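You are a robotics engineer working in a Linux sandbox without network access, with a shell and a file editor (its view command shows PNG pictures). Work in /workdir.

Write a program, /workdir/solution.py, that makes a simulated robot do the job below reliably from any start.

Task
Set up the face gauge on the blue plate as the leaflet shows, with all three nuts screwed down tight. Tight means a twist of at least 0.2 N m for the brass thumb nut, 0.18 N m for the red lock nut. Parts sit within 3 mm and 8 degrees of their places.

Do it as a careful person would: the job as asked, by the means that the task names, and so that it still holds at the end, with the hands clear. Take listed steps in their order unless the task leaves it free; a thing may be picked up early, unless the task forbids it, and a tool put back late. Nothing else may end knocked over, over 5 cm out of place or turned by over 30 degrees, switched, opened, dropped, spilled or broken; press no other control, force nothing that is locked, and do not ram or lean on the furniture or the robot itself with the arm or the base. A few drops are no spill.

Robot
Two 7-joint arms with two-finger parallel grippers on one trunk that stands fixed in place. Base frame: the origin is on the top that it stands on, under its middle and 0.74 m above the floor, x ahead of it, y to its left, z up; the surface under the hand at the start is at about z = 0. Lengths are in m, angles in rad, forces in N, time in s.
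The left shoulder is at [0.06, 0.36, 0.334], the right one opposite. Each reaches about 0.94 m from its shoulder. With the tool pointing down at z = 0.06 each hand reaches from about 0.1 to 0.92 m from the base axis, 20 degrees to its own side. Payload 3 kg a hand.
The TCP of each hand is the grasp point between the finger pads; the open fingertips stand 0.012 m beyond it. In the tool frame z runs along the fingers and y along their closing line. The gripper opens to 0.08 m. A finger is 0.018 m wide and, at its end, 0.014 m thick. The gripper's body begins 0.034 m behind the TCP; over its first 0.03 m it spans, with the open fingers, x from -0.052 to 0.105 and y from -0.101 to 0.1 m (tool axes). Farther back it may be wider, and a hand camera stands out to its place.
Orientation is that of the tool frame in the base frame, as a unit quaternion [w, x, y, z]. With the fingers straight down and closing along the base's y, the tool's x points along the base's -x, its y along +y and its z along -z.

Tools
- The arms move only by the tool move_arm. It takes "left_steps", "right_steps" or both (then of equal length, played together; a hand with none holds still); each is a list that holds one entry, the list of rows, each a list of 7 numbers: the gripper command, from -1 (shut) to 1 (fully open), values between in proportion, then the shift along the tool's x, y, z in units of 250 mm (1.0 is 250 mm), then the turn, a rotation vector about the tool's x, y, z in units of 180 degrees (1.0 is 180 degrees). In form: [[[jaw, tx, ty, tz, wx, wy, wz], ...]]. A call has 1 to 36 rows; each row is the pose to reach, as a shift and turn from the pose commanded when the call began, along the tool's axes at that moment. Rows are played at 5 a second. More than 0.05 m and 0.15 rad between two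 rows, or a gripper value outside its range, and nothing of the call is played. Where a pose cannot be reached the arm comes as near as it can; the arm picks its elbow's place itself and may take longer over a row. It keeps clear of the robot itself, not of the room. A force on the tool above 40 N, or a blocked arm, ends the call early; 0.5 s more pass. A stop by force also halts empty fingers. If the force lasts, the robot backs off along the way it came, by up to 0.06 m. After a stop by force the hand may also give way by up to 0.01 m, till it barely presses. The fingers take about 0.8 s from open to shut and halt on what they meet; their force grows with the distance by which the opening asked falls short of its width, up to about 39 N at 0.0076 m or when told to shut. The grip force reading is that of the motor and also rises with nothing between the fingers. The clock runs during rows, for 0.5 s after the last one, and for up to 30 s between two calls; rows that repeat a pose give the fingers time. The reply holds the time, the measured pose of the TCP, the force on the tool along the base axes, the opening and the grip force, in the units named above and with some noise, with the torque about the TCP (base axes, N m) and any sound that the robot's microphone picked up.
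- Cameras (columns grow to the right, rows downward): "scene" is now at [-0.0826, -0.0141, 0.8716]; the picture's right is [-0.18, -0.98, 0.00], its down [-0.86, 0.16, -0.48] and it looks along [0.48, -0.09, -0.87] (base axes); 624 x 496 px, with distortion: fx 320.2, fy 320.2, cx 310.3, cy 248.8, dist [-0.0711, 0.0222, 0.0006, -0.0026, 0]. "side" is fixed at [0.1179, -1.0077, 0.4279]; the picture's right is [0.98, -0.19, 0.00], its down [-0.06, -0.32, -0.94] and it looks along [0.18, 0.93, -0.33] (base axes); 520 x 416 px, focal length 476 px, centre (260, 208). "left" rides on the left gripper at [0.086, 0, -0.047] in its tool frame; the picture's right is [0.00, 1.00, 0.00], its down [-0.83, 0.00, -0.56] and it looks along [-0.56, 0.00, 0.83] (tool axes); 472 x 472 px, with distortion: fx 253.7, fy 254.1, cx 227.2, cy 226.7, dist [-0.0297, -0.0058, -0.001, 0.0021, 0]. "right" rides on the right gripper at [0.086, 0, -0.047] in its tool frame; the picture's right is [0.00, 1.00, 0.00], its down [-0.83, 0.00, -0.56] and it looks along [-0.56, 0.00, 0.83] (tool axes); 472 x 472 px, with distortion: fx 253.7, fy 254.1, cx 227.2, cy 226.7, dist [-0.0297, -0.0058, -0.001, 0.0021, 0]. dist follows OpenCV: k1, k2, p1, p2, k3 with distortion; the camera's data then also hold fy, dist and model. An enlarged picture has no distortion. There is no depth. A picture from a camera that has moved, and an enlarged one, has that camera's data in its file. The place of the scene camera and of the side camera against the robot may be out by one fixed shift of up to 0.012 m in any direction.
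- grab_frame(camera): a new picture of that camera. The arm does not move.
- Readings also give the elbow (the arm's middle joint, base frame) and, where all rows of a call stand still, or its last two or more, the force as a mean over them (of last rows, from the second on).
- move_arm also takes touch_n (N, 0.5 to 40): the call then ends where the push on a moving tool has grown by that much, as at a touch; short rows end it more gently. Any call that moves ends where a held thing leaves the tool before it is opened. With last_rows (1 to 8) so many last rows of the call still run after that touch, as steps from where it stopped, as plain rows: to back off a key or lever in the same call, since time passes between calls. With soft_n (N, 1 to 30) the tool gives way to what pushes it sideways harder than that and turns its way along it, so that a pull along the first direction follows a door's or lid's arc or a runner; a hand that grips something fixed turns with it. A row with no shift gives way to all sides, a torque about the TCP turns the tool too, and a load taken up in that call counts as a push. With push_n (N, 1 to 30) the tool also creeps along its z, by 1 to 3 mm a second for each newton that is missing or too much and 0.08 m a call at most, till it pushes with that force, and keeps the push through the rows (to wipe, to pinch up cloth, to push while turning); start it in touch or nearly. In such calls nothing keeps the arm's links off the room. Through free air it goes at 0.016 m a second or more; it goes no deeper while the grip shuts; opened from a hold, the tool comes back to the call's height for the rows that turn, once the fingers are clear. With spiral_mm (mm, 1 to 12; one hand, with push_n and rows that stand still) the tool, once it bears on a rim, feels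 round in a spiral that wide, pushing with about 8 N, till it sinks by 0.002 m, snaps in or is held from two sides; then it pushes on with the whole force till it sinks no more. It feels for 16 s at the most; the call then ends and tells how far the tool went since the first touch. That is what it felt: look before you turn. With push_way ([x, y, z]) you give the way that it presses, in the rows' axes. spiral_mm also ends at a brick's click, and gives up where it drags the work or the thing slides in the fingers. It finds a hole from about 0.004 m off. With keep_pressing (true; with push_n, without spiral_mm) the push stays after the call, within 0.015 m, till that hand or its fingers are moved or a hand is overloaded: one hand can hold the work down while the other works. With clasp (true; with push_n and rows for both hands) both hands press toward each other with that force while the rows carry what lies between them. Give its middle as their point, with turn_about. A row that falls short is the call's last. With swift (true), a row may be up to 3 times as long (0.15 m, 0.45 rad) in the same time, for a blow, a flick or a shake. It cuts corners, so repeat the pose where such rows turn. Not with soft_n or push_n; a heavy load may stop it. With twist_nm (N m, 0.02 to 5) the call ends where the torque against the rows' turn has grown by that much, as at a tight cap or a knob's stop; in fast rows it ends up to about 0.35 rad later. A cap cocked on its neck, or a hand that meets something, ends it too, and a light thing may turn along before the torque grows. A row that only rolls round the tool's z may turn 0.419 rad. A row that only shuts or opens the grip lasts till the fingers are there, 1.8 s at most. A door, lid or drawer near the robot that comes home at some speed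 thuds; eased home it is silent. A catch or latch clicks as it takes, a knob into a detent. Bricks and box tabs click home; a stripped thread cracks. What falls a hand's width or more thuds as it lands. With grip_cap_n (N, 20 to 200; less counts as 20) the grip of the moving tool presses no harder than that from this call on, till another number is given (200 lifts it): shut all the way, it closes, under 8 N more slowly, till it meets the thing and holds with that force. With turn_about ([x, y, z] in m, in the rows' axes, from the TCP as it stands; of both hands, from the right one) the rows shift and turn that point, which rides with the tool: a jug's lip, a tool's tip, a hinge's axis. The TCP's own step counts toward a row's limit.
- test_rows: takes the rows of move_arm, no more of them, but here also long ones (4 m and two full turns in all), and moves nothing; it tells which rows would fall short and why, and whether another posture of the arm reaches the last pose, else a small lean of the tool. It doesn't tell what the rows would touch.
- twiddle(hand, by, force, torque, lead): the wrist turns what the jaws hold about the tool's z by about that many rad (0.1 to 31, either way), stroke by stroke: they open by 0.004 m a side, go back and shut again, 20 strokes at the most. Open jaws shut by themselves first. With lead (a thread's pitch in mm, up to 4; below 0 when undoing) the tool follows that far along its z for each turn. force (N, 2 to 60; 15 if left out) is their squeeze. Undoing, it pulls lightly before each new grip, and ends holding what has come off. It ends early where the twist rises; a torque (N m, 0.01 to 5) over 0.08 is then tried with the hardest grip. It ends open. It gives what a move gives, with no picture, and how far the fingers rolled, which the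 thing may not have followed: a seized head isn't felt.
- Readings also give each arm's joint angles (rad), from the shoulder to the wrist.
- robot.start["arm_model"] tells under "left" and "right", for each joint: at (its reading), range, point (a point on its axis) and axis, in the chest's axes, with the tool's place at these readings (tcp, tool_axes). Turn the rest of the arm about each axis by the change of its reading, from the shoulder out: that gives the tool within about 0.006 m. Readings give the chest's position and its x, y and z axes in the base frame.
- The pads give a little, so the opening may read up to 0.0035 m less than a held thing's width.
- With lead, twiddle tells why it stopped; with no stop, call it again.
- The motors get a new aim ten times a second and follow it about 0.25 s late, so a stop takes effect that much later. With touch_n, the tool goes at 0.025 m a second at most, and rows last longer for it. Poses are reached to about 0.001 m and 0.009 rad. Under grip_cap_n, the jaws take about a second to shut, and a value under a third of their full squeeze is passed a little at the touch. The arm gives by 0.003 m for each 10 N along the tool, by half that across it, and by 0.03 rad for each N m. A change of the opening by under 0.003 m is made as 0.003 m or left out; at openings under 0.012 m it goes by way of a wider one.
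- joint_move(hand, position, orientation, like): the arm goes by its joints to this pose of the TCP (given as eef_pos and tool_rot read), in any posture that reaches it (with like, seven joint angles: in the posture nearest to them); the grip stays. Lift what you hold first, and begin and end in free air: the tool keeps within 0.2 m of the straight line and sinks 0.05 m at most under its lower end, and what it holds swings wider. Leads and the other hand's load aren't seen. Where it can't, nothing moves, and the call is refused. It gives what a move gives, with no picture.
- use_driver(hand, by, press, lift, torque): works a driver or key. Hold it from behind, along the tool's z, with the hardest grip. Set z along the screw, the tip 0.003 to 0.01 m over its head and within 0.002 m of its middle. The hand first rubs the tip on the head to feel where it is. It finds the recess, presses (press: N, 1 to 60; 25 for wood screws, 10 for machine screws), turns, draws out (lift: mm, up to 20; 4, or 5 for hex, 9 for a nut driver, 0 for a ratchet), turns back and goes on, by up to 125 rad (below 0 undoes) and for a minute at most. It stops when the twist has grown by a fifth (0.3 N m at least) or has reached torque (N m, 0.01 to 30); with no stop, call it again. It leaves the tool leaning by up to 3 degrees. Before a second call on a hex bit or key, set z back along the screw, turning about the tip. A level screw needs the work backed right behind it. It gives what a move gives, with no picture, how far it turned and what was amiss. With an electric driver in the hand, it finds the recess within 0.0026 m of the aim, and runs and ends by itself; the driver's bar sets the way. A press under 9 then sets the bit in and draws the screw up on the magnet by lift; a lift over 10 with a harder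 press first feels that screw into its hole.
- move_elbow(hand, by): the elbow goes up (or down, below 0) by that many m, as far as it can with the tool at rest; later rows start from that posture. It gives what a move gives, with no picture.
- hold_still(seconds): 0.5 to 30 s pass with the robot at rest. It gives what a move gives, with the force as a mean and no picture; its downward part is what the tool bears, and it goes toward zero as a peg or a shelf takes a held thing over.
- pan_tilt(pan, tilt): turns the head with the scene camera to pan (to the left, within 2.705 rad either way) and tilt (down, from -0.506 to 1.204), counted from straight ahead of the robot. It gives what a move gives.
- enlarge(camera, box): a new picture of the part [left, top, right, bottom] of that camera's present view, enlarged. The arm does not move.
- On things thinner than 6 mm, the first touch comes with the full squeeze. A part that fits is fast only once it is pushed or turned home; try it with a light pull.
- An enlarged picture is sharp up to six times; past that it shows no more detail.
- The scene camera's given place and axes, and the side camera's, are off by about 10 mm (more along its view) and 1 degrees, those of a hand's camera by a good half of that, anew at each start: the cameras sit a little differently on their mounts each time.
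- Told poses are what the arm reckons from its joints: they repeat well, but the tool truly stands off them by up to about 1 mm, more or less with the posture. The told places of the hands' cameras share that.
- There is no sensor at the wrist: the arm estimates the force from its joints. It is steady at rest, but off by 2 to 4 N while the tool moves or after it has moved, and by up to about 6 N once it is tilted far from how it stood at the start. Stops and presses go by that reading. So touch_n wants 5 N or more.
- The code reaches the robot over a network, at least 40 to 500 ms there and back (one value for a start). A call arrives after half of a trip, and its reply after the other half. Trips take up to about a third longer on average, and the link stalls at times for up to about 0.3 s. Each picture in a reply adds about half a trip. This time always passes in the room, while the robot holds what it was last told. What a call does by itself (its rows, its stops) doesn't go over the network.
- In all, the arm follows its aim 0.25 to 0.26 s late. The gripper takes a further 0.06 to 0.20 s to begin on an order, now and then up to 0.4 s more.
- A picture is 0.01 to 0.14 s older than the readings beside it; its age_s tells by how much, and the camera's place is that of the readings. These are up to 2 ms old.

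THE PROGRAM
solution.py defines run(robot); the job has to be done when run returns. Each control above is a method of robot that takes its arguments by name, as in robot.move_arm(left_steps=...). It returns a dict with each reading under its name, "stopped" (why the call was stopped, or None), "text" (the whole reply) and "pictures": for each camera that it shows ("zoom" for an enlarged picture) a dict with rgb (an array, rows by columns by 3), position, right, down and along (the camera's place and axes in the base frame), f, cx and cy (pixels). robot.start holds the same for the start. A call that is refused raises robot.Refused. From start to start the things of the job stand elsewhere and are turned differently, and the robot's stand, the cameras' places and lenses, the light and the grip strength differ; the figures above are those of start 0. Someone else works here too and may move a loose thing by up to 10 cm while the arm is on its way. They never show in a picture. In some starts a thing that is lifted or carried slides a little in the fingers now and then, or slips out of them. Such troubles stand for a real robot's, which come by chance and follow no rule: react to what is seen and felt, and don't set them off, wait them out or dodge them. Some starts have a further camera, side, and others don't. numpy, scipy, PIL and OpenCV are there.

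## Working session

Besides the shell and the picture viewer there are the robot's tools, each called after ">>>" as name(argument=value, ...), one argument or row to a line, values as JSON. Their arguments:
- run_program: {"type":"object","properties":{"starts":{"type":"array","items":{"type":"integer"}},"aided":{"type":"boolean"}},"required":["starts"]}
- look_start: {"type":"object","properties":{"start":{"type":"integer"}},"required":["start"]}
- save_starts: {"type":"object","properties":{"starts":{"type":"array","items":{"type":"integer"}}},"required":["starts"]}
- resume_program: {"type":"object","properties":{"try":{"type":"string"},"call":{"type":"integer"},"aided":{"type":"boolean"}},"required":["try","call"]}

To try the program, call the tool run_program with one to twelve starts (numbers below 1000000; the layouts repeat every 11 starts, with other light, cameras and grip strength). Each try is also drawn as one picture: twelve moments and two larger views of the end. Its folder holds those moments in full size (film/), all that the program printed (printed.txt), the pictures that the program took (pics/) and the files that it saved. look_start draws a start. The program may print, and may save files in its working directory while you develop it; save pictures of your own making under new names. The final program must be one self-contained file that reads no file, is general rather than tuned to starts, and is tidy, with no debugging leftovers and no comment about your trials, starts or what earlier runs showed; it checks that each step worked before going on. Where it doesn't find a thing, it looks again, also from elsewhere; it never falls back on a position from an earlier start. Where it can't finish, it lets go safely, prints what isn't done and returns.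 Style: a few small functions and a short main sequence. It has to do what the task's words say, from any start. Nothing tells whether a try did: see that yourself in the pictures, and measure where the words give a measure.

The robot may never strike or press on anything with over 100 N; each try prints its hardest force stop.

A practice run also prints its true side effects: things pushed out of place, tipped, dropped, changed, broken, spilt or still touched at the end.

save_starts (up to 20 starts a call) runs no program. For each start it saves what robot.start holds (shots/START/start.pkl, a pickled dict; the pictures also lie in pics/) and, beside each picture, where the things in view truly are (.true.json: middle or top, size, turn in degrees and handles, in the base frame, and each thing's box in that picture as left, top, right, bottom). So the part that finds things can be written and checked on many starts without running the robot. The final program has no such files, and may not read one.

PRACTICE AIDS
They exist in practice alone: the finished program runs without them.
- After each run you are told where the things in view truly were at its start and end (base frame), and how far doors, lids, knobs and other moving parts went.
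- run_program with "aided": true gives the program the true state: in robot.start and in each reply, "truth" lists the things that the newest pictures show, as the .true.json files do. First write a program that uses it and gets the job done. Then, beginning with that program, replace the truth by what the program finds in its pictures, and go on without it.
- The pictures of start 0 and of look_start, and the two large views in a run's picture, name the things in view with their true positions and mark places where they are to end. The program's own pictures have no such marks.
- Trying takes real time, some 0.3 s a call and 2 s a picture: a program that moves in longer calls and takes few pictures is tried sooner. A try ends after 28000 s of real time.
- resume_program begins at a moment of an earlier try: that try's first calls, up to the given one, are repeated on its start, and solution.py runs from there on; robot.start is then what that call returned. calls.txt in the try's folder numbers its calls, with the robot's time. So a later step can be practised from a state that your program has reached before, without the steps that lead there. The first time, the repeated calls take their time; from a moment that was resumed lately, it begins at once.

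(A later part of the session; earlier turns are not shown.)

```bash
cd /workdir && cat src/30_vision.py src/35_finding.py
```

```text
# ---------------------------------------------------------------- pictures and edge matching

class View:
    """One undistorted picture with the pose of its camera."""

    def __init__(self, camera, picture, mount):
        self.camera, self.rgb = camera, np.asarray(picture["rgb"])
        self.f, self.centre = picture["f"], np.array([picture["cx"], picture["cy"]])
        axes = Rotation.from_matrix(np.c_[picture["right"], picture["down"], picture["along"]]).as_matrix()
        self.told = pose(picture["position"], axes)
        self.pose = self.told @ mount
        self.size = np.array(self.rgb.shape[1::-1])
        self.covers = []

    def slopes(self):
        """Gradients of the three colours over their local level: across the columns, then down the rows."""
        sharp, level = (cv2.GaussianBlur(self.rgb.astype(np.float32), (0, 0), blur) for blur in (0.9, 6))
        return [cv2.Sobel(sharp, -1, *order, scale=1 / 8) / (level + 25) for order in ((1, 0), (0, 1))]

    def reduced(self, factor):
        """The same picture with fewer pixels."""
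        small = copy.copy(self)
        if factor < 0.9:
            vars(small).pop("slopes", None)
            small.rgb = cv2.resize(self.rgb, None, fx=factor, fy=factor, interpolation=cv2.INTER_AREA)
            small.f, small.centre = self.f * factor, (self.centre + 0.5) * factor - 0.5
            small.size = np.array(small.rgb.shape[1::-1])
        return small

    def project(self, points):
        local = apply(inverse(self.pose), points)
        return self.centre + self.f * local[..., :2] / np.maximum(local[..., 2:], 1e-3)

    def rays(self, pixels):
        flat = (np.asarray(pixels, float) - self.centre) / self.f
        return unit(np.concatenate([flat, np.ones_like(flat[..., :1])], -1) @ self.pose[:3, :3].T)

    def on_level(self, pixels, z):
        rays = self.rays(pixels)
        return self.pose[:3, 3] + rays * (z - self.pose[2, 3]) / rays[..., 2:]

    def scale(self, point):
        """Pixels per metre at a point."""
        return self.f / max(1e-3, (point - self.pose[:3, 3]) @ self.pose[:3, 2])

    def inside(self, pixels, border=2):
        return ((pixels > border) & (pixels < self.size - 1 - border)).all(-1)

    def unhidden(self, points, covers=()):
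        """Which points none of the (shape, pose) pairs hides."""
        eye, clear = self.pose[:3, 3], np.ones(len(points), bool)
        rays = unit(points - eye)
        for shape, T in [*self.covers, *covers]:
            near = np.flatnonzero(np.linalg.norm(np.cross(apply(T, shape.middle) - eye, rays), axis=1) < shape.radius)
            if len(near):
                back = inverse(T)
                clear[near] &= ~shape.blocks(apply(back, points[near]), apply(back, eye))
        return clear

    def edges(self, shape, T, covers=()):
        """The model's edges that show: points in space, pixels and unit normals in the picture."""
        index = shape.outline(apply(inverse(T), self.pose[:3, 3]))
        points = apply(T, shape.points[index])
        pixels = self.project(points)
        run = self.project(points + 0.1 * MM * shape.tangents[index] @ T[:3, :3].T) - pixels
        keep = self.inside(pixels) & (np.linalg.norm(run, axis=1) > 0.02 * MM * self.scale(T[:3, 3]))
        keep[keep] = self.unhidden(points[keep], covers)
        return points[keep], pixels[keep], unit(run[keep] @ [[0, 1], [-1, 0]])

    def contrast(self, pixels, normals):
        """Strength of an edge with these normals at these pixels (rows: normals, columns: samples)."""
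        u, v = np.moveaxis(pixels.astype(np.float32), -1, 0)
        gx, gy = (cv2.remap(slope, u, v, cv2.INTER_LINEAR) for slope in self.slopes)
        nx, ny = normals[:, None, None, 0], normals[:, None, None, 1]
        across, aside = np.linalg.norm(gx * nx + gy * ny, axis=-1), np.linalg.norm(gy * nx - gx * ny, axis=-1)
        return np.maximum(across - aside, 0)

    def match(self, shape, T, reach, covers=()):
        """For each model edge point, the picture's edge within reach pixels of it.

        Gives the points, the picture normals, the offsets along them and the weights."""
        points, pixels, normals = self.edges(shape, T, covers)
        if len(points) < 4:
            return points[:0], normals[:0], np.zeros(0), np.zeros(0)
        steps = np.arange(-math.ceil(reach) - 1, math.ceil(reach) + 1.01, 0.5 if reach < 4 else 1.0)
        power = self.contrast(pixels[:, None] + steps[:, None] * normals[:, None], normals)
        before, here, after = power[:, :-2], power[:, 1:-1], power[:, 2:]
        merit = saturate(here) * ((here >= before) & (here > after)) * np.exp(-(steps[1:-1] / reach) ** 2)
        row, best = np.arange(len(points)), merit.argmax(1)
        bend = (before - 2 * here + after)[row, best]
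        offset = steps[1 + best] + (steps[1] - steps[0]) * np.clip((after - before)[row, best] / (-2 * bend + 1e-9), -0.5, 0.5)
        return points, normals, offset, saturate(here[row, best]) * (merit[row, best] > 0)

    def sensitivity(self, points, normals, origin):
        """Pixels moved along the normals for a nudge of the points about origin."""
        local = apply(inverse(self.pose), points)
        depth = local[:, 2:]
        push = np.c_[normals, -(normals * local[:, :2]).sum(1, keepdims=True) / depth] * self.f / depth
        push = push @ self.pose[:3, :3].T
        return np.c_[push, np.cross(points - origin, push)]


def saturate(power):
    return power ** 2 / (power ** 2 + 0.025 ** 2)


FREE = np.array([0.02, 0.02, 0.02, 0.3, 0.3, 0.3])


def fit(views, shape, T, slack=FREE, reaches=(10, 7, 5, 4, 3, 2, 2), covers=()):
    """The pose near T at which the model's edges lie on those of the pictures.

    slack tells how far each of the six parts of a nudge may be expected to go."""
    start = T
    for reach in reaches:
        stiffness = np.diag(1 / np.square(slack))
        normal, pull = stiffness.copy(), stiffness @ change(T, start)
        for view in views:
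            points, normals, offsets, weights = view.match(shape, T, reach, covers)
            rows = view.sensitivity(points, normals, T[:3, 3])
            weights = weights / (1 + (offsets / (0.5 * reach)) ** 2) / (2 * reach)
            normal += rows.T @ (rows * weights[:, None])
            pull += rows.T @ (offsets * weights)
        T = nudge(T, np.linalg.solve(normal, pull))
    return T


def support(views, shape, T, covers=(), reach=2.0):
    """The share of the model's edges that the pictures bear out."""
    found = [weights * np.exp(-(offsets / reach) ** 2)
             for _, _, offsets, weights in (view.match(shape, T, reach, covers) for view in views)]
    found = np.concatenate(found)
    return found.sum() / (len(found) + 5)


UPRIGHT = np.array([0.02, 0.02, 0.0003, 0.002, 0.002, 0.3])
PLATE_MARKS = np.array([(x, y, 0) for x in (-0.04, 0.09) for y in (-0.08, 0.08)])


def sight_plate(view, guess):
    """The plate's pose as one picture has it, from a guess that may be out by centimetres."""
    tries = []
    for dx, dy in itertools.product((0, -0.008, 0.008), repeat=2):
        T = fit([view], PLATE, shift(dx, dy) @ guess, UPRIGHT + 0.005, (14, 12, 10, 7, 5))
        T = fit([view], PLATE, T, reaches=(5, 4, 3, 2, 2))
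        tries.append((support([view], PLATE, T), T))
        if tries[-1][0] > 0.55:
            break
    return max(tries, key=lambda entry: entry[0])


def solve_mounts(sightings, plate):
    """The plate's pose and the cameras' mounts that best agree with (view, plate pose seen) pairs."""
    cameras = sorted({view.camera for view, _ in sightings})
    seen = [apply(inverse(view.pose) @ T, PLATE_MARKS) for view, T in sightings]

    def unpack(x):
        return nudge(plate, x[:6]), {name: nudge(np.eye(4), step) for name, step in zip(cameras, x[6:].reshape(-1, 6))}

    def errors(x):
        T, mounts = unpack(x)
        misses = [apply(view.told @ mounts[view.camera], marks) - apply(T, PLATE_MARKS)
                  for (view, _), marks in zip(sightings, seen)]
        priors = x[6:].reshape(-1, 6) / [0.005, 0.005, 0.005, 0.01, 0.01, 0.01]
        return np.r_[np.ravel(misses) / (0.5 * MM), priors.ravel(), (T[2, 3] - PLATE_TOP) / (0.3 * MM), T[:2, 2] / 0.001]

    result = least_squares(errors, np.zeros(6 + 6 * len(cameras)), x_scale=0.01, loss="soft_l1")
    log("mounts", (result.x[6:].reshape(-1, 6) / [MM, MM, MM, DEG, DEG, DEG]).round(2), "rms", result.fun[:12 * len(seen)].std() * 0.5)  # DEBUG
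    return unpack(result.x)


# ---------------------------------------------------------------- finding things

BENCH = np.array([(-0.12, -0.45, 0), (0.2, -0.58, 0), (0.66, -0.58, 0), (0.66, 0.58, 0), (0.2, 0.58, 0), (-0.12, 0.45, 0)])
RESTING = np.array([0.02, 0.02, 0.0001, 0.001, 0.001, 0.3])
LEANING = np.array([0.02, 0.02, 0.003, 0.2, 0.2, 0.3])
BINS = 8


def ramp(value, zero, one):
    return np.clip((value - zero) / (one - zero), 0, 1)


def paints(rgb):
    """For each paint, how far each pixel has it; colours are judged against the table's."""
    red, green, blue = np.moveaxis(np.log(cv2.GaussianBlur(rgb.astype(np.float32), (0, 0), 1.0) + 8), -1, 0)
    warmth, light = red - blue, (red + green + blue) / 3
    table = (warmth > 0.08) & (warmth < 0.7) & (light > 3.7)
    if table.mean() < 0.02:
        table[:] = True
    warmth, light = warmth - np.median(warmth[table]), light - np.median(light[table])
    table = (table & (np.abs(warmth) < 0.1)).astype(np.float32)
    light = light - cv2.blur(light * table, (121, 121)) / (cv2.blur(table, (121, 121)) + 0.1)
    cool = ramp(warmth, -0.07, -0.16)
    plain = cool * ramp(warmth, -0.8, -0.6)
    return {"blue": ramp(warmth, -0.7, -0.9), "red": ramp(red - green, 0.6, 0.9), "cool": cool,
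            "brass": ramp(warmth, 0.3, 0.5) * ramp(red - green, 0.7, 0.5), "silver": plain * ramp(light, -0.55, -0.25),
            "grey": plain * ramp(light, -0.2, -0.4), "black": ramp(light, -0.6, -1.1) * ramp(warmth, 0.05, -0.1) * ramp(warmth, -1, -0.7),
            "dim": ramp(light, -0.1, -0.6) * ramp(warmth, -0.8, -0.6)}


def fill(mask, pixels, value):
    cv2.fillConvexPoly(mask, cv2.convexHull(np.clip(pixels, -1e4, 1e4).round().astype(np.int32)), value)


class Finder:
    """Searches one picture for things by their paint and outline, leaving out what is already accounted for."""

    def __init__(self, view, known=(), balls=()):
        self.view = view = view.reduced(1400 / view.scale(view.on_level(view.size / 2, 0.02)))
        self.paints, self.known = paints(view.rgb), []
        self.open = np.zeros(view.rgb.shape[:2], np.uint8)
        ahead = (BENCH - view.pose[:3, 3]) @ view.pose[:3, 2] > 0.02
        fill(self.open, view.project(BENCH) if ahead.all() else box_corners([np.array([(0, 0), view.size])])[0], 1)
        for centre, radius in balls:
            if (centre - view.pose[:3, 3]) @ view.pose[:3, 2] > radius:
                cv2.circle(self.open, view.project(centre).round().astype(int), int(1.2 * radius * view.scale(centre)), 0, -1)
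        self.strength = np.zeros((BINS, *self.open.shape), np.float32)
        gx, gy = view.slopes
        for i, a in enumerate(np.arange(BINS) * math.pi / BINS):
            c, s = math.cos(a), math.sin(a)
            across, aside = (np.sqrt(np.square(slope).sum(-1)) for slope in (gx * c + gy * s, gy * c - gx * s))
            self.strength[i] = cv2.dilate(saturate(np.maximum(across - aside, 0)), np.ones((3, 3))) * self.open
        for shape, T in known:
            self.account_for(shape, T)

    def account_for(self, shape, T):
        """Takes a thing's edges out of the search, and its face too unless other things may lie on it."""
        taken = np.zeros_like(self.open)
        for corners in shape.solids[shape in (PLATE, RACK):]:
            corners = apply(T, corners)
            if ((corners - self.view.pose[:3, 3]) @ self.view.pose[:3, 2]).min() > 0.01:
                fill(taken, self.view.project(corners), 1)
        self.open &= 1 - cv2.dilate(taken, np.ones((5, 5)))
        for pixel in self.view.edges(shape, T, self.known)[1].round().astype(int):
            cv2.circle(taken, pixel, 3, 1, -1)
        self.strength[:, taken > 0] *= 0.2
        self.known.append((shape, T))

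    def spots(self, kind, count):
        """The pixels at which a kind's paint stands out most."""
        size = 1300 * (0.007 if kind.name == "dial" else 0.3 * kind.shape.radius)
        paint = self.paints[kind.paint] * self.open
        thickness = cv2.GaussianBlur(paint, (0, 0), size) - cv2.blur(paint, (int(7 * size),) * 2)
        found = []
        while len(found) < count and thickness.max() > 0.08:
            found.append(np.array(cv2.minMaxLoc(thickness)[3]))
            cv2.circle(thickness, found[-1], int(2.5 * size), 0, -1)
        return found

    def scores(self, shape, T, offsets, covers=()):
        """How well the model's outline lies on edges, for each offset in pixels."""
        _, pixels, normals = self.view.edges(shape, T, covers)
        stride = len(pixels) // 150 + 1
        pixels, normals = pixels[::stride], normals[::stride]
        bins = np.round(np.arctan2(normals[:, 1], normals[:, 0]) * BINS / math.pi).astype(int) % BINS
        u, v = np.moveaxis(np.clip(pixels.round().astype(int) + offsets[:, None], 0, self.view.size - 1), -1, 0)
        return self.strength[bins, v, u].sum(1) / (len(pixels) + 12)

    def levels(self, spot):
        """The heights that a thing seen at this pixel may rest on."""
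        point = self.view.on_level(spot, PLATE_TOP)
        raised = any(shape in (PLATE, RACK) and shape.blocks(apply(inverse(T), [point - MM * Z]), Z)[0] for shape, T in self.known)
        return (0.0, PLATE_TOP) if raised else (0.0,)

    def candidates(self, kind, spot):
        """Scored poses of a thing of this kind whose paint shows at that pixel."""
        reach = int(4 + 160 * kind.shape.radius)
        offsets = np.array(list(itertools.product(range(-reach, reach + 1, 2), repeat=2)))
        rough = []
        for level, (rank, up) in itertools.product(self.levels(spot), enumerate(kind.ups)):
            for yaw in kind.yaws(up):
                T = kind.lying(up, yaw, level)
                point = apply(T, kind.spot)
                scores = self.scores(kind.shape, shift(*self.view.on_level(spot, point[2]) - point) @ T, offsets)
                T = shift(*self.view.on_level(spot + offsets[scores.argmax()], point[2]) - point) @ T
                rough.append((scores.max(), rank, T))
        rough.sort(key=lambda entry: -entry[0])
        first = [next(entry for entry in rough if entry[1] == rank) for rank in range(len(kind.ups))]
        return [self.polish(kind, T, rank) for _, rank, T in first + rough[1:3] if _ > 0.7 * rough[0][0]]

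    def polish(self, kind, T, rank):
        T = fit([self.view], kind.shape, T, RESTING, (5, 4, 3, 2), self.known)
        leaning = fit([self.view], kind.shape, T, LEANING, (5, 4, 3, 3, 2, 2), self.known)
        options = [(self.score(kind.shape, T) - 0.04 * (rank > 0), T), (self.score(kind.shape, leaning) - 0.08, leaning)]
        return max(options, key=lambda entry: entry[0])

    def score(self, shape, T):
        """The mean of the share of edges that are near edges not accounted for, and of those that are right on one."""
        return (self.scores(shape, T, np.zeros((1, 2), int), self.known)[0] + support([self.view], shape, T, self.known, 1.5)) / 2

    def find(self, kind, count, least):
        """The poses of up to so many things of a kind."""
        options = [option for spot in self.spots(kind, count + (2 if kind.paint == "grey" else 6)) for option in self.candidates(kind, spot)]
        found = []
        for score, T in sorted(options, key=lambda entry: -entry[0]):
            middle = self.view.project(apply(T, kind.spot)).round().astype(int)
            if score > least and len(found) < count and self.view.inside(middle) and self.open[middle[1], middle[0]]:
                found.append(T)
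                self.account_for(kind.shape, T)
                log("found", kind.name, score, apply(T, kind.shape.middle), "up", T[2, :3].round(2))  # DEBUG
        return found


def find_plate(view):
    """The plate's pose from its blue top and its holes, or None."""
    count, labels, stats, _ = cv2.connectedComponentsWithStats((paints(view.rgb)["blue"] > 0.5).astype(np.uint8))
    if count < 2:
        return None
    points = view.on_level(np.argwhere(labels == 1 + stats[1:, cv2.CC_STAT_AREA].argmax())[::7, ::-1], PLATE_TOP)
    middle, _, yaw = cv2.minAreaRect(points[:, :2].astype(np.float32))
    guesses = [shift(*middle, PLATE_TOP) @ turn((yaw + 90 * i) * DEG * Z) @ shift(x=-PLATE.middle[0]) for i in range(4)]
    score, T = max((sight_plate(view, guess) for guess in guesses), key=lambda entry: entry[0])
    log("plate", score, T[:3, 3])  # DEBUG
    return T if score > 0.4 else None


def find_leaflet(view):
    """The leaflet's pose: where its pale face best stands out from the table."""
    pale = cv2.blur(paints(view.rgb)["cool"], (9, 9))
    edge = np.linspace(-0.2, 0.2, 21)
    inner = np.array([(0.005, y, 0.01) for y in edge] + [(0.5 * z, y, z) for y in (-0.2, 0.2) for z in (0.02, 0.04, 0.06, 0.08)])
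    outer = np.array([(-0.012, y, 0) for y in edge] + [(0.5 * z, y, z) for y in (-0.225, 0.225) for z in (0.02, 0.04, 0.06, 0.08)])
    places = np.array(list(itertools.product(np.arange(0.35, 0.66, 0.006), np.arange(-0.4, 0.4, 0.01), [0])))
    best = []
    for yaw in np.arange(-30, 31, 1.5) * DEG:
        pixels = view.project(places[:, None] + apply(turn(yaw * Z), np.vstack([inner, outer]))).astype(np.float32)
        seen = cv2.remap(pale, pixels[..., 0], pixels[..., 1], cv2.INTER_NEAREST)
        scores = seen[:, :len(inner)].mean(1) - seen[:, len(inner):].mean(1)
        best.append((scores.max(), shift(*places[scores.argmax()]) @ turn(yaw * Z)))
    score, T = max(best, key=lambda entry: entry[0])
    log("leaflet", score, T[:3, 3], heading(T) / DEG)  # DEBUG
    return fit([view], LEAFLET, T, RESTING) if score > 0.3 else None
```

```bash
cd /workdir && cat src/40_arms.py src/50_world.py
```

```text
# ---------------------------------------------------------------- kinematics

# The right arm in modified Denavit-Hartenberg form (a, d, sign of the twist); the left is its mirror image.
LINKS = ((0, 0.333, 0), (0, 0, -1), (0, 0.316, 1), (0.0825, 0, 1), (-0.0825, 0.384, -1), (0, 0, 1), (0.088, 0, 1))
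JOINT_SIGN = np.array([1, 1, 1, -1, 1, -1, 1])
JOINT_ZERO = np.array([0, 0, 0, 0, 0, math.pi, math.pi / 4])
FLANGE_TO_TOOL = shift(z=0.207) @ turn(135 * DEG * Z)
# Balls that cover the links: link, centre in its frame, radius.
BALLS = np.array([
    (0, 0, 0, -.19, .06), (0, 0, 0, -.13, .06), (0, 0, -.03, -.07, .06), (0, 0, -.06, 0, .06),
    (1, 0, 0, .06, .06), (1, 0, 0, 0, .06), (1, 0, -.07, .03, .06), (1, 0, -.13, 0, .06), (1, 0, -.19, 0, .06),
    (2, 0, 0, -.06, .06), (2, .04, .02, -.03, .06), (2, .0825, .055, 0, .058),
    (3, 0, 0, .055, .058), (3, 0, 0, 0, .058), (3, -.04, .04, .02, .058), (3, -.0825, .1, 0, .058),
    (4, 0, 0, -.22, .058), (4, 0, .05, -.18, .045), (4, 0, .08, -.13, .035), (4, 0, .085, -.07, .035),
    (4, 0, .075, 0, .055), (5, 0, 0, 0, .052), (5, .045, 0, 0, .05), (5, .088, .035, 0, .047),
    (5, .088, -.01, 0, .05), (6, 0, 0, .07, .048)])
BALL_LINK, BALL_RADIUS = BALLS[:, 0].astype(int), BALLS[:, 4]
# Balls that cover a hand, for keeping the two arms apart: centre in the tool frame, radius.
HAND_BALLS = np.array([(0, y, z, r) for y in (-.07, -.025, .025, .07) for z, r in ((-.06, .036), (-.105, .042))]
                      + [(.09, 0, -.056, .022), (.055, 0, -.08, .02), (-.04, 0, -.06, .028), (0, 0, -.008, .022)])


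def link_frames(joints):
    """Frames of the seven links and the tool, on the foot of a right arm, for rows of joint readings."""
    angles = np.atleast_2d(joints) * JOINT_SIGN + JOINT_ZERO
    frames, T = [], np.eye(4)
    for theta, (a, d, twist) in zip(angles.T, LINKS):
        spin = np.tile(np.eye(4), (len(theta), 1, 1))
        spin[:, :3, :3] = spins(theta)
        T = T @ (shift(x=a) @ turn(twist * math.pi / 2 * X) @ shift(z=d)) @ spin
        frames.append(T)
    return np.stack(frames + [T @ FLANGE_TO_TOOL], 1)


def spins(angles):
    c, s, zero = np.cos(angles), np.sin(angles), np.zeros_like(angles)
    return np.stack([c, -s, zero, s, c, zero, zero, zero, zero + 1], -1).reshape(-1, 3, 3)


def solve_joints(T):
    """Joint readings (rows) that put the tool of a right arm at T, over the range of the last joint."""
    quarter = turn(math.pi / 2 * X)[:3, :3]
    flange, q7 = T @ inverse(FLANGE_TO_TOOL), np.linspace(-2.8, 2.8, 113)
    R6 = flange[:3, :3] @ spins(-q7) @ quarter.T
    v = np.einsum("nji,nj->ni", R6, 0.333 * Z - flange[:3, 3] + 0.088 * R6[:, :, 0])
    upper, fore = math.hypot(0.316, 0.0825), math.hypot(0.384, 0.0825)
    with np.errstate(invalid="ignore"):
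        q4 = np.arccos((upper ** 2 + fore ** 2 - (v * v).sum(1)) / (2 * upper * fore))
        q4 += math.atan2(0.316, 0.0825) + math.atan2(0.384, 0.0825) - 2 * math.pi
        side = np.sign(0.0825 - 0.0825 * np.cos(q4) - 0.316 * np.sin(q4))
        span = np.arccos((0.0825 * np.sin(q4) - 0.316 * np.cos(q4) - 0.384) / np.hypot(v[:, 0], v[:, 1]))
    rows = []
    for bend in (1, -1):
        q6 = (np.arctan2(v[:, 0], v[:, 1]) + bend * span) % (2 * math.pi)
        q5 = np.arctan2(side * v[:, 2], side * (v[:, 0] * np.cos(q6) - v[:, 1] * np.sin(q6)))
        R3 = R6 @ spins(-q6) @ quarter.T @ spins(-q5) @ quarter @ spins(-q4) @ quarter.T
        for lean in (1, -1):
            rows.append(np.c_[np.arctan2(lean * R3[:, 1, 2], lean * R3[:, 0, 2]), lean * np.arccos(R3[:, 2, 2].clip(-1, 1)),
                              np.arctan2(lean * R3[:, 2, 1], -lean * R3[:, 2, 0]), q4, q5, q6, q7])
    rows = np.vstack(rows)
    return (rows[np.isfinite(rows).all(1)] - JOINT_ZERO) * JOINT_SIGN


def box_distance(points, boxes):
    """The least distance from any of the points to each box; zero or less inside."""
    if not len(points):
        return np.ones(len(boxes))
    points, boxes = points.astype(np.float32).T[:, None], boxes.astype(np.float32).T[..., None]
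    beyond = np.maximum(boxes[:, 0] - points, points - boxes[:, 1])
    outside = np.square(np.maximum(beyond, 0)).sum(0)
    return (np.sqrt(outside) + np.minimum(beyond.max(0), 0)).min(1)


def box_corners(boxes):
    return np.array([list(itertools.product(*box.T)) for box in boxes])


# ---------------------------------------------------------------- the arms

DOWN = turn(math.pi * Y)
LENS_AXIS = unit(np.array([-0.562, 0, 0.827]))
LENS = pose((0.0857, 0, -0.0473), np.c_[Y, np.cross(LENS_AXIS, Y), LENS_AXIS])
WIDE_OPEN, SHUT = 0.08, 0.0


class Arm:
    """One arm with its hand and camera: what it can reach, and its plain moves."""

    def __init__(self, robot, name):
        self.robot, self.name = robot, name
        model = robot.start["arm_model"][name]
        self.side = 1 if name == "left" else -1
        self.mirror = np.diag([1, -self.side, 1, 1])
        self.foot = shift(*np.add(robot.start["chest position"], model["point"][0]) - 0.333 * Z)
        self.limits = np.array(model["range"])
        self.mount, self.load, self.jaws = np.eye(4), None, WIDE_OPEN
        self.read(robot.start)

    def read(self, reply):
        w, *xyz = reply[f"{self.name}_tool_rot"]
        self.tool = pose(reply[f"{self.name}_eef_pos"], Rotation.from_quat([*xyz, w]).as_matrix())
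        self.joints = np.array(reply[f"{self.name}_joint angles"])
        self.width = reply[f"{self.name}_width"]
        self.force = np.array(reply[f"{self.name}_contact_force"])
        self.torque = np.array(reply[f"{self.name}_wrist_torque"])
        self.reply = reply
        return reply

    def frames(self, joints):
        return self.foot @ self.mirror @ link_frames(joints) @ self.mirror

    def balls(self, joints):
        """Centres of the balls that cover the links and the hand, for rows of joint readings."""
        frames = self.frames(joints)
        local = np.c_[np.vstack([BALLS[:, 1:4] @ self.mirror[:3, :3], HAND_BALLS[:, :3]]), np.ones(len(ALL_RADII))]
        return np.einsum("nbij,bj->nbi", frames[:, ALL_LINKS, :3], local)

    def slack(self, joints):
        """How far each joint is from the ends of its range."""
        return np.minimum(joints - self.limits[:, 0], self.limits[:, 1] - joints)

    def postures(self, T):
        joints = solve_joints(self.mirror @ inverse(self.foot) @ T @ self.mirror)
        return joints[self.slack(joints).min(1) > 0.02]

    def strain(self, joints):
        """How awkward postures are: near the ends of the joints, or with the elbow and forearm rolled."""
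        cramped = np.square(np.maximum(0.35 - self.slack(joints), 0)).sum(-1)
        return 20 * cramped + np.square(joints) @ [0.05, 0, 0.3, 0, 0.3, 0, 0]

    def follow(self, joints, T):
        """The posture at T that the arm comes to from a posture close by, or None."""
        options = self.postures(T)
        steps = np.linalg.norm(options - joints, axis=1)
        return options[steps.argmin()] if len(options) and steps.min() < 0.9 else None

    def rows(self, targets, jaws=None, pace=0.03, hold=1):
        """Rows of move_arm that take the tool through the targets in straight lines."""
        grip = float(np.clip((self.jaws if jaws is None else jaws) / 0.04 - 1, -1, 1))
        rows, last = [], np.zeros(6)
        for T in targets:
            goal = change(np.eye(4), inverse(self.tool) @ T)
            count = max(1, math.ceil(max(np.linalg.norm((goal - last)[:3]) / pace, np.linalg.norm((goal - last)[3:]) / 0.12)))
            rows += [last + (goal - last) * (i + 1) / count for i in range(count)]
            last = goal
        return [[grip, *(row[:3] / 0.25).tolist(), *(row[3:] / math.pi).tolist()] for row in rows + [last] * hold]

    def play(self, rows, **options):
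        return self.read(self.robot.move_arm(**{f"{self.name}_steps": [rows]}, **options))

    def move(self, *targets, pace=0.03, hold=1, **options):
        """Moves in straight lines; tells whether the arm got through unstopped."""
        return not self.play(self.rows(targets, pace=pace, hold=hold), **options)["stopped"]

    def can_move(self, *targets):
        return "every row" in self.robot.test_rows(**{f"{self.name}_steps": [self.rows(targets, hold=0)]})["text"]

    def settle_at(self, T, tolerance=0.25 * MM):
        for _ in range(3):
            distance, turned = gap(self.tool, T)
            if distance < tolerance and turned < 0.004:
                return
            self.move(T, hold=2)

    def set_jaws(self, opening, **options):
        self.jaws = opening
        self.play(self.rows([self.tool]), **options)

    def jump(self, joints):
        """Goes by the joints to a posture; tells whether the robot took the order and got there."""
        T = self.frames(joints)[0, -1]
        *xyz, w = Rotation.from_matrix(T[:3, :3]).as_quat().tolist()
        try:
            self.read(self.robot.joint_move(hand=self.name, position=T[:3, 3].tolist(), orientation=[w, *xyz],
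                                            like=joints.tolist()))
        except self.robot.Refused as refusal:
            log(self.name, "refused", refusal)  # DEBUG
            return False
        return gap(self.tool, T)[0] < 0.01

    def look(self, points, border=0.01):
        """An enlarged picture of these points by the hand's camera."""
        self.read(self.robot.hold_still(seconds=0.5))
        lens = {**self.robot.start["pictures"][self.name], **camera_data(self.tool @ LENS)}
        box = frame_box(View(self.name, lens, self.mount), points, border)
        picture = self.robot.enlarge(camera=self.name, box=box)["pictures"]["zoom"]
        # The camera's axes are told with more digits than the tool's, so the tool's turn is taken from them.
        self.tool[:3, :3] = View(self.name, picture, self.mount).told[:3, :3] @ LENS[:3, :3].T
        view = View(self.name, {**picture, **camera_data(self.tool @ LENS)}, self.mount)
        view.tool, view.covers = self.tool.copy(), [(fingers(round(self.width, 4)), self.tool.copy())]
        record(view)  # DEBUG
        return view


ALL_LINKS = np.r_[BALL_LINK, np.full(len(HAND_BALLS), 7)]
ALL_RADII = np.r_[BALL_RADIUS, HAND_BALLS[:, 3]]


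@functools.lru_cache(maxsize=64)
def fingers(opening):
    """The two fingers as a shape that hides things from the hand's camera."""
    grown = hand_boxes(opening)[:6] + np.array([[-0.5, 0, -0.5], [0.5, 0, 0.5]]) * MM
    return Shape(list(box_corners(grown)), step=0.02, spacing=0.02)


def camera_data(T):
    return dict(position=T[:3, 3], right=T[:3, 0], down=T[:3, 1], along=T[:3, 2])


def frame_box(view, points, border):
    """The box of a whole picture that shows these points with a border round them."""
    points = np.reshape(points, (-1, 3))
    pixels = view.project(points)
    low, high = pixels.min(0), pixels.max(0)
    share = np.clip(((high - low + 2 * border * view.scale(points.mean(0))) / view.size).max(), 1 / 6, 1)
    corner = np.clip((low + high - share * view.size) / 2, 0, (1 - share) * view.size)
    return [int(edge) for edge in np.r_[corner, corner + share * view.size]]


# ---------------------------------------------------------------- keeping clear

class Obstacles:
    """The table, a cloud of points on everything that stands on it, and the other arm."""

    def __init__(self, things, other=None):
        self.points = np.vstack([apply(T, shape.cloud) for shape, T in things])
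        self.tree = cKDTree(self.points)
        self.other = None if other is None else other.balls(other.joints)[0]

    def hand_gaps(self, T, boxes):
        """How near each box of a hand at T comes to the table or to a point."""
        near = self.points[self.tree.query_ball_point(apply(T, (0.01, 0, -0.06)), 0.165, return_sorted=False)]
        lowest = T[2, 3] + np.minimum(boxes[:, 0] * T[2, :3], boxes[:, 1] * T[2, :3]).sum(1)
        near = apply(inverse(T), near)
        near = near[near[:, 2] < boxes[:, 1, 2].max() + 0.03]
        return np.minimum(box_distance(near, boxes), np.where(np.arange(len(boxes)) < 2, lowest + 1.5 * MM, lowest))

    def arm_gaps(self, arm, joints, hands=True):
        """How near the arm comes to anything, the other arm and itself too, for rows of postures."""
        balls = arm.balls(joints)
        outer = (ALL_LINKS >= 2) & (ALL_LINKS < 7)
        reach = np.minimum(self.tree.query(balls[:, outer], distance_upper_bound=0.15)[0], balls[:, outer, 2])
        gaps = [(reach - ALL_RADII[outer]).min(1),
                ball_gaps(balls[:, ALL_LINKS >= 5], ALL_RADII[ALL_LINKS >= 5], balls[:, ALL_LINKS < 2], ALL_RADII[ALL_LINKS < 2])]
        if self.other is not None:
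            mine = np.ones(len(ALL_LINKS), bool) if hands else ALL_LINKS < 7
            gaps.append(ball_gaps(balls[:, mine], ALL_RADII[mine], self.other[None], ALL_RADII))
            gaps.append(ball_gaps(balls, ALL_RADII, self.other[None, ALL_LINKS < 7], ALL_RADII[ALL_LINKS < 7]))
        return np.min(gaps, 0)

    def path_clear(self, arm, start, end, margin=0.03):
        """Whether arm, hand and load keep clear on the straight way between two postures."""
        count = int(np.abs(end - start).max() / 0.06) + 3
        shares = np.linspace(0, 1, count)
        joints = start + np.outer(shares, end - start)
        tools = arm.frames(joints)[:, -1]
        line = tools[0, :3, 3] + np.outer(shares, tools[-1, :3, 3] - tools[0, :3, 3])
        if np.linalg.norm(tools[:, :3, 3] - line, axis=1).max() > 0.19 or tools[:, 2, 3].min() < line[:, 2].min() - 0.04:
            return False
        # Close to its two ends the way may be as narrow as the ends themselves.
        needed = np.minimum(margin, 0.002 + 0.08 * np.abs(end - start).max() * np.minimum(shares, 1 - shares))
        if (self.arm_gaps(arm, joints) < np.minimum(needed, 0.015)).any():
            return False
        boxes = hand_boxes(max(arm.width, arm.jaws))
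        if arm.load:
            corners = apply(arm.load.in_hand, arm.load.shape.corners)
            boxes = np.vstack([boxes, [[corners.min(0), corners.max(0)]]])
        order = np.argsort(np.abs(shares - 0.5))[:-2]
        return all(self.hand_gaps(tools[i], boxes).min() > needed[i] for i in order)

    def posture(self, arm, *poses, hands=True, near=None):
        """Cost and first posture of the easiest clear way through tool poses that follow each other closely."""
        options = arm.postures(poses[-1])
        if not len(options):
            return None
        gaps = self.arm_gaps(arm, options, hands)
        costs = arm.strain(options) + 400 * np.square(np.maximum(0.06 - gaps, 0))
        if near is not None:
            costs += 0.1 * np.square(options - near).sum(1)
        for i in [i for i in np.argsort(costs) if gaps[i] > 0.005][:24:4]:
            joints = options[i]
            for T in poses[-2::-1]:
                joints = arm.follow(joints, T)
                if joints is None or self.arm_gaps(arm, joints, hands)[0] < 0.005:
                    break
            else:
                return costs[i], joints
        return None


def ball_gaps(centres, radii, others, other_radii):
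    return (np.linalg.norm(centres[:, :, None] - others[:, None], axis=-1) - radii[:, None] - other_radii).min((1, 2))


def waypoints(arm, obstacles, goal):
    """Postures that may help on the way to a goal: above its two ends, and out in the open."""
    points = []
    for joints, lift in itertools.product((arm.joints, goal), (0.05, 0.12, 0.22)):
        T = arm.frames(joints)[0, -1]
        found = obstacles.posture(arm, shift(z=lift) @ T, near=joints)
        points += [found[1]] if found else []
    for share, lift in itertools.product((0.35, 0.65), (0.08, 0.2)):
        joints = arm.joints + share * (goal - arm.joints)
        found = obstacles.posture(arm, shift(z=lift) @ arm.frames(joints)[0, -1], near=joints)
        points += [found[1]] if found else []
    for x, y, yaw in itertools.product((0.3, 0.42), (0.1, 0.4), (0, 100 * DEG)):
        found = obstacles.posture(arm, shift(x, arm.side * y, 0.36) @ turn(-arm.side * yaw * Z) @ DOWN)
        points += [found[1]] if found else []
    return points


def route(arm, obstacles, goal, barred=()):
    """The shortest clear chain of postures from where the arm is to the goal, or None."""
    if not barred and obstacles.path_clear(arm, arm.joints, goal):
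        return [goal]
    nodes = [arm.joints, *waypoints(arm, obstacles, goal), goal]
    lengths = np.linalg.norm(np.array(nodes)[:, None] - nodes, axis=-1) + 0.5
    lengths[0, [any(np.allclose(node, posture) for posture in barred) for node in nodes]] = np.inf
    passed = set()
    while True:
        total, before = dijkstra(lengths, indices=0, return_predecessors=True)
        if not np.isfinite(total[-1]):
            return None
        chain = [len(nodes) - 1]
        while chain[0]:
            chain.insert(0, before[chain[0]])
        for leg in zip(chain, chain[1:]):
            if leg not in passed and not obstacles.path_clear(arm, nodes[leg[0]], nodes[leg[1]]):
                lengths[leg] = lengths[leg[::-1]] = np.inf
                break
            passed.add(leg)
        else:
            return [nodes[i] for i in chain[1:]]


def travel(arm, obstacles, goal):
    """Takes the arm through free air to a posture; tells whether it got there."""
    barred = []
    for _ in range(4):
        chain = route(arm, obstacles, goal, barred)
        if chain is None:
            log(arm.name, "no route")  # DEBUG
            return False
        for joints in chain:
            if not arm.jump(joints):
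                barred.append(joints)
                break
            barred = []
        else:
            return True
    return False
```

```bash
cd /workdir && cat dev/tools.py dev/t11.py dev/collect2.py dev/collect.py && cat dev/truth_data.py | head -c 1500
```

```text
OFFLINE=True
import pickle, glob, json, sys, time
def load_src(*names):
    code=''.join(open(f).read() for f in sorted(glob.glob('/workdir/src/*.py')) if not names or any(n in f for n in names))
    exec(compile(code,'src','exec'),globals())
def overlay(view,items,zoom=2,covers=()):
    im=cv2.resize(view.rgb,None,fx=zoom,fy=zoom,interpolation=cv2.INTER_CUBIC)
    for k,(shape,T) in enumerate(items):
        _,px,_=view.edges(shape,T,covers)
        for u,v in (px+0.5)*zoom-0.5: cv2.circle(im,(int(round(u)),int(round(v))),1 if zoom>=2 else 0,[(255,0,0),(0,255,0),(255,0,255),(255,255,0),(0,255,255)][k%5],-1)
    return im
def sheet(ims,path,cols=3):
    h=max(i.shape[0] for i in ims); w=max(i.shape[1] for i in ims)
    ims=[cv2.copyMakeBorder(i,0,h-i.shape[0],0,w-i.shape[1],0) for i in ims]
    while len(ims)%cols: ims.append(np.zeros_like(ims[0]))
    cv2.imwrite(path,np.vstack([np.hstack(ims[i:i+cols]) for i in range(0,len(ims),cols)])[:,:,::-1])
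def measure(make,p0,views,Ts,free,reaches=(4,3,2,2,1.5),shared=False,slack=None,eps=0.05,covers=()):
    """Fit model parameters (dict) together with one pose per view (or one shared pose)."""
    p=dict(p0); Ts=list(Ts); nT=1 if shared else len(views)
    for reach in reaches:
        sh=make(p); ds=[]
        for k in free:
            q=dict(p); q[k]+=eps; ds.append(make(q))
        n=len(free)+6*nT; H=np.zeros((n,n)); g=np.zeros(n); res=[]
        H[range(len(free)),range(len(free))]+=1.0
        for j in range(nT): H[len(free)+6*j+np.arange(6),len(free)+6*j+np.arange(6)]+=1/np.square(FREE if slack is None else slack)
        for i,v in enumerate(views):
            j=0 if shared else i; T=Ts[j]
            P,N,o,w=v.match(sh,T,reach,covers)
            if not len(P): continue
            J=v.sensitivity(P,N,T[:3,3]); A=np.zeros((len(P),n)); A[:,len(free)+6*j:len(free)+6*j+6]=J
            L=apply(inverse(T),P); idx=cKDTree(sh.points).query(L)[1]; tg=sh.tangents[idx]
            for k,d in enumerate(ds):
                ii=cKDTree(np.c_[d.points,0.01*np.abs(d.tangents)]).query(np.c_[L,0.01*np.abs(tg)])[1]
                dv=d.points[ii]-L; t2=d.tangents[ii]; dv-=t2*(dv*t2).sum(1,keepdims=True)
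                A[:,k]=np.clip((J[:,:3]*(dv@T[:3,:3].T)).sum(1)/eps,-20,20)
            w=w/(1+(o/(0.5*reach))**2); H+=A.T@(A*w[:,None]); g+=A.T@(o*w); res.append(np.sqrt((w*o*o).sum()/w.sum()))
        x=np.linalg.solve(H,g)
        for k,name in enumerate(free): p[name]=float(p[name]+x[k])
        for j in range(nT): Ts[j]=nudge(Ts[j],x[len(free)+6*j:len(free)+6*j+6])
    print({k:round(p[k],2) for k in free},'rms',np.round(res,2))
    return p,Ts
def load_view(path):
    d=pickle.load(open(path,'rb')); v=View.__new__(View)
    v.camera=d['camera']; v.rgb=cv2.imdecode(d['png'],1); v.f=d['f']; v.centre=d['centre']; v.told=d['told']; v.pose=d['pose']; v.tool=d['tool']
    v.size=np.array(v.rgb.shape[1::-1]); v.covers=[]; v.number=int(path[-7:-4]); v.width=d.get('width')
    return v
def load_views(run):
    d=glob.glob(f'/workdir/runs/{run:03d}_*')[0]
    return {v.number:v for v in map(load_view,sorted(glob.glob(d+'/view_*.pkl')))}
def load_views(run,start=None):
    d=glob.glob(f'/workdir/runs/{run:03d}_start{"*" if start is None else start}')[0]
    return {v.number:v for v in map(load_view,sorted(glob.glob(d+'/view_*.pkl')))}
exec(open('/workdir/dev/tools.py').read()); load_src(); exec(open('dev/truth_data.py').read())
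OFFLINE=False
class R: pass
r=R(); r.start=pickle.load(open('shots/0/start.pkl','rb')); arms=[Arm(r,n) for n in ('left','right')]
PARKED = np.array([-1.15, -0.35, 0, 2.2, 0, 1.29, -0.4])
balls=[b for a in arms for b in zip(a.balls(PARKED)[0],ALL_RADII)]
NAME={'rest button':'button','centring pilot':'pilot','green-banded ring':'ring','riser sleeve':'sleeve','strap clamp':'clamp','square column':'column','dial gauge':'dial','brass thumb nut':'brass nut','red lock nut':'red nut','dial stand':'stand'}
ims=[]
for n in map(int,sys.argv[2:]):
    t0=time.time(); v=load_views(int(sys.argv[1]),n)[1]
    T=find_plate(v); st=[t for t in TR[n%11] if t['name']=='dial stand'][0]['centre']; P=shift(st[0]-.13,st[1]-.2,PLATE_TOP); v.pose=P@inverse(T)@v.pose; log(inverse(v.told)@v.pose)
    Lf=find_leaflet(v)
    known=[(MAST,np.eye(4))]+[(FOOT,a.foot) for a in arms]+[(PLATE,P),(LEAFLET,Lf)]
    F=Finder(v,known,balls); out=[]; tm={}
    for least,(name,kind) in itertools.product((0.62,0.4),KINDS.items()):
        miss=COUNTS.get(name,1)-sum(k==name for k,_ in out)
        if not miss: continue
        t=time.time()
        if name=='column':
            T=fit([v],COLUMN,[T for k,T in out if k=='rack'][0]@IN_RACK,RESTING,(4,3,2),F.known); out.append((name,T)); SC=F.score(COLUMN,T); F.account_for(COLUMN,T); continue
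        G=Finder.account_for; sc=[]
        F.account_for=lambda s,T:(sc.append(F.score(s,T)),G(F,s,T))
        res=F.find(kind,miss,least); del F.account_for
        out+=[(name,T) for T in res]; tm[name]=tm.get(name,[])+np.round(sc,2).tolist()
    C=[(k,apply(T,KINDS[k].shape.middle),T) for k,T in out]; errs=[]
    for t in TR[n%11]:
        if t['name'] not in NAME: continue
        m=[(np.linalg.norm(c[:2]-t['centre'][:2]),c,T) for k,c,T in C if k==NAME[t['name']]]
        if not m: errs.append((t['name'],'missing')); continue
        d,c,T=min(m,key=lambda e:e[0]); tilt=math.acos(T[2,2])/DEG
        if d>0.006 or abs(tilt-t['tilt'])>8: errs.append((t['name'],t['centre'],c.round(3).tolist(),round(tilt),t['tilt']))
    lt=[t for t in TR[n%11] if t['name']=='leaflet'][0]
    print(n,round(time.time()-t0),'s P',P[:2,3].round(3),'leaf',(apply(Lf,[.0965,0,0])[:2]-lt['centre'][:2]).round(3),'col',round(SC,2),list(tm.values()),errs)
    ims.append(overlay(v,F.known,zoom=1))
sheet([i[:800,150:1200] for i in ims[:4]],'view/a.png',2)

PARKED = np.array([-1.15, -0.35, 0, 2.2, 0, 1.29, -0.4])
BENCH = np.array([(-0.12, -0.45, 0), (-0.12, 0.45, 0), (0.66, -0.62, 0), (0.66, 0.62, 0)])
def bench_picture(robot, mount):
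    """The whole bench as the head sees it, put together from six enlarged pictures."""
    robot.pan_tilt(pan=0.0, tilt=1.15)
    plain = robot.grab_frame(camera="scene")["pictures"]["scene"]
    view = View("scene", plain, mount)
    corners = view.project(BENCH)
    low, high = np.maximum(corners.min(0), 0), np.minimum(corners.max(0), view.size)
    tile = np.ceil(1.05 * ((high - low) / [3, 2] / view.size).max() * view.size)
    zoom = 4
    size = (zoom * (high - low)).astype(int)
    whole = {**plain, "f": zoom * view.f, "rgb": np.zeros((size[1], size[0], 3), np.uint8)}
    whole["cx"], whole["cy"] = zoom * (view.centre - low)
    for share in itertools.product((0, 1, 0.5), (0, 1)):
        corner = np.floor(low + (high - low - tile) * share)
        piece = robot.enlarge(camera="scene", box=[int(edge) for edge in np.r_[corner, corner + tile]])["pictures"]["zoom"]
        gain = whole["f"] / piece["f"]
        warp = np.array([[gain, 0, whole["cx"] - gain * piece["cx"]], [0, gain, whole["cy"] - gain * piece["cy"]]])
        cv2.warpAffine(np.asarray(piece["rgb"]), warp, size, whole["rgb"], cv2.INTER_LINEAR, cv2.BORDER_TRANSPARENT)
        log(piece["position"], piece["along"], piece["f"])
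    view = View("scene", whole, mount)
    record(view)
    return view

def run(robot):
    arms = [Arm(robot, n) for n in ("left", "right")]
    things = [(MAST, np.eye(4))] + [(FOOT, a.foot) for a in arms] + [(Shape([block((450, 750), (-450, 450), (0, 265))], step=0.05, spacing=0.02), np.eye(4))]
    def obs(arm): return Obstacles(things, arms[arm is arms[0]])
    for arm in arms:
        log(arm.tool[:3,3])
        log(arm.name, travel(arm, obs(arm), PARKED), arm.joints, arm.tool[:3, 3])
    bench_picture(robot, np.eye(4))

PARKED = np.array([-1.15, -0.35, 0, 2.2, 0, 1.29, -0.4])

def scene_tiles(robot):
    robot.pan_tilt(pan=0.0, tilt=1.15)
    whole = View("scene", robot.grab_frame(camera="scene")["pictures"]["scene"], np.eye(4))
    record(whole)
    px = whole.project(np.array([(x, y, 0) for x in (-0.1, 0.63) for y in (-0.56, 0.56)]) * [1, 1, 1])
    px[:2] = whole.project(np.array([(-0.1, -0.45, 0), (-0.1, 0.45, 0)]))
    low, high = np.maximum(px.min(0), 0), np.minimum(px.max(0), whole.size)
    size = ((high - low) / [3, 2] / whole.size).max() * whole.size * 1.03
    size = np.ceil(size / [39, 31]) .max() * np.array([39, 31])
    log(low, high, size)
    for i, j in np.ndindex(3, 2):
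        c = np.round(low + (high - low - size) * [i / 2, j]).astype(int)
        p = robot.enlarge(camera="scene", box=[int(c[0]), int(c[1]), int(c[0] + size[0]), int(c[1] + size[1])])["pictures"]["zoom"]
        v = View("scene", p, np.eye(4)); record(v); log(c, v.f, v.centre, v.size)
    return whole

def eye_pose(target, distance, yaw, tilt):
    R = (turn(yaw * Z) @ DOWN @ turn(tilt * Y))[:3, :3]
    return pose(target - R @ apply(LENS, distance * Z), R)

def run(robot):
    arms = [Arm(robot, n) for n in ("left", "right")]
    key = tuple(np.round(robot.start["truth"][-1]["centre"], 3))
    layout = max(TR, key=lambda n: sum(any(np.allclose(t["centre"], u["centre"], atol=0.002) for u in TR[n]) for t in robot.start["truth"]))
    log("layout", layout)
    things = [(MAST, np.eye(4))] + [(FOOT, a.foot) for a in arms]
    for t in TR[layout]:
        h = np.array(t["size"]) * 500
        if t["tilt"]: h[:] = h.max()
        things.append((Shape([block((-h[0], h[0]), (-h[1], h[1]), (-h[2], h[2]))], step=0.05, spacing=0.01), shift(*t["centre"]) @ turn(t["yaw"] * DEG * Z)))
    def obs(arm): return Obstacles(things, arms[arm is arms[0]])
    for arm in arms:
        log(arm.name, travel(arm, obs(arm), PARKED), arm.joints, arm.tool[:3, 3])
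    whole = scene_tiles(robot)
    rgb = whole.rgb.astype(int)
    blue = ((rgb[..., 2] - rgb[..., 0] > 50)).astype(np.uint8)
    n, lab, st, cen = cv2.connectedComponentsWithStats(blue)
    P = whole.on_level(cen[1 + st[1:, 4].argmax()], 0.022); log("plate", P)
    things.append((Shape([block((-80, 80), (-100, 100), (-22, 50))], step=0.05, spacing=0.01), shift(*P)))
    def look(arm, target, size, distance, yaw, tilt, tag):
        T = eye_pose(target, distance, yaw, tilt); o = obs(arm)
        if o.hand_gaps(T, hand_boxes(arm.jaws)).min() < 0.012: return log(tag, yaw, tilt, "tight")
        found = o.posture(arm, T)
        if not found or not travel(arm, o, found[1]): return log(tag, yaw, tilt, "no way")
        v = arm.look(target, size / 2); log("VIEW", v.number, arm.name, tag, yaw, tilt, arm.joints, arm.reply["t"])
    for arm in arms:
        s = -arm.side
        for yaw, tilt, d in ((0, 0.0, 0.27), (0.2, 0.55, 0.25), (1.5, 0.1, 0.26), (2.8, 0, 0.26)):
            look(arm, P, 0.25, d, yaw * s, tilt, "plate")
        look(arm, np.array([0.05, arm.side * 0.1, 0.03]), 0.3, 0.35, 2.2 * s, 0.0, "mast")
        if layout in CLOSE:
            for t in TR[layout]:
                c = np.array(t["centre"])
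                if t["name"] == "leaflet" or (c[1] - P[1]) * arm.side < 0 or not any(k in t["name"] for k in CLOSE[layout]): continue
                size = max(t["size"]) * 1.25 + 0.02
                base = math.atan2(c[1] - arm.foot[1, 3], c[0] - arm.foot[0, 3])
                for yaw, tilt in ((0, -0.45), (1.3, 0.55), (-1.3, -0.2), (2.2 * s, -0.3)):
                    look(arm, c, size, max(0.17, size * 1.5), base + yaw, tilt, t["name"])
            if arm.side > 0:
                c = [t for t in TR[layout] if "column" in t["name"]][0]["centre"]
                for yaw, tilt in ((0, 0.1), (-1.4, 0.1), (-1, 0.55)):
                    look(arm, np.array([c[0] - 0.025, c[1] + 0.015, 0.02]), 0.22, 0.28, yaw, tilt, "rack")
        log(arm.name, travel(arm, obs(arm), PARKED))
CLOSE = {1: ["button", "pilot", "ring", "sleeve", "clamp", "column", "dial", "nut"], 3: ["dial g", "pilot"], 5: ["dial g"]}
TR={0: [{'name': 'rest button', 'centre': [0.146, 0.073, 0.012], 'size': [0.012, 0.012, 0.024], 'yaw': 83.0, 'tilt': 0}, {'name': 'rest button', 'centre': [0.204, -0.111, 0.012], 'size': [0.012, 0.012, 0.024], 'yaw': -16.0, 'tilt': 0}, {'name': 'rest button', 'centre': [0.353, 0.063, 0.006], 'size': [0.012, 0.012, 0.024], 'yaw': 91.0, 'tilt': 90}, {'name': 'centring pilot', 'centre': [0.308, 0.01, 0.019], 'size': [0.025, 0.025, 0.049], 'yaw': 44.0, 'tilt': 52}, {'name': 'green-banded ring', 'centre': [0.447, -0.401, 0.008], 'size': [0.052, 0.052, 0.015], 'yaw': -4.0, 'tilt': 0}, {'name': 'riser sleeve', 'centre': [0.29, -0.276, 0.014], 'size': [0.018, 0.018, 0.027], 'yaw': -121.0, 'tilt': 0}, {'name': 'strap clamp', 'centre': [0.138, -0.066, 0.006], 'size': [0.06, 0.022, 0.011], 'yaw': -81.0, 'tilt': 0}, {'name': 'riser sleeve', 'centre': [0.382, -0.468, 0.014], 'size': [0.018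, 0.018, 0.027], 'yaw': -30.0, 'tilt': 0}, {'name': 'strap clamp', 'centre': [0.474, -0.173, 0.006], 'size': [0.06, 0.022, 0.011], 'yaw': -56.0, 'tilt': 0}, {'name': 'square column', 'centre': [0.307, 0.102, 0.056], 'size': [0.02, 0.02, 0.101], 'yaw': -91.0, 'tilt': 0}, {'name': 'dial gauge', 'centre': [0.462, -0.019, 0.015], 'size': [0.042, 0.081, 0.093], 'yaw': -128.0, 'tilt': 77}, {'name': 'brass thumb nut', 'centre': [0.321, -0.401, 0.008], 'size': [0.026, 0.026, 0.015], 'yaw': 93.0, 'tilt': 0}, {'name': 'brass thumb nut', 'centre': [0.175, -0.157, 0.008], 'size': [0.026, 0.026, 0.015], 'yaw': 173.0,
```

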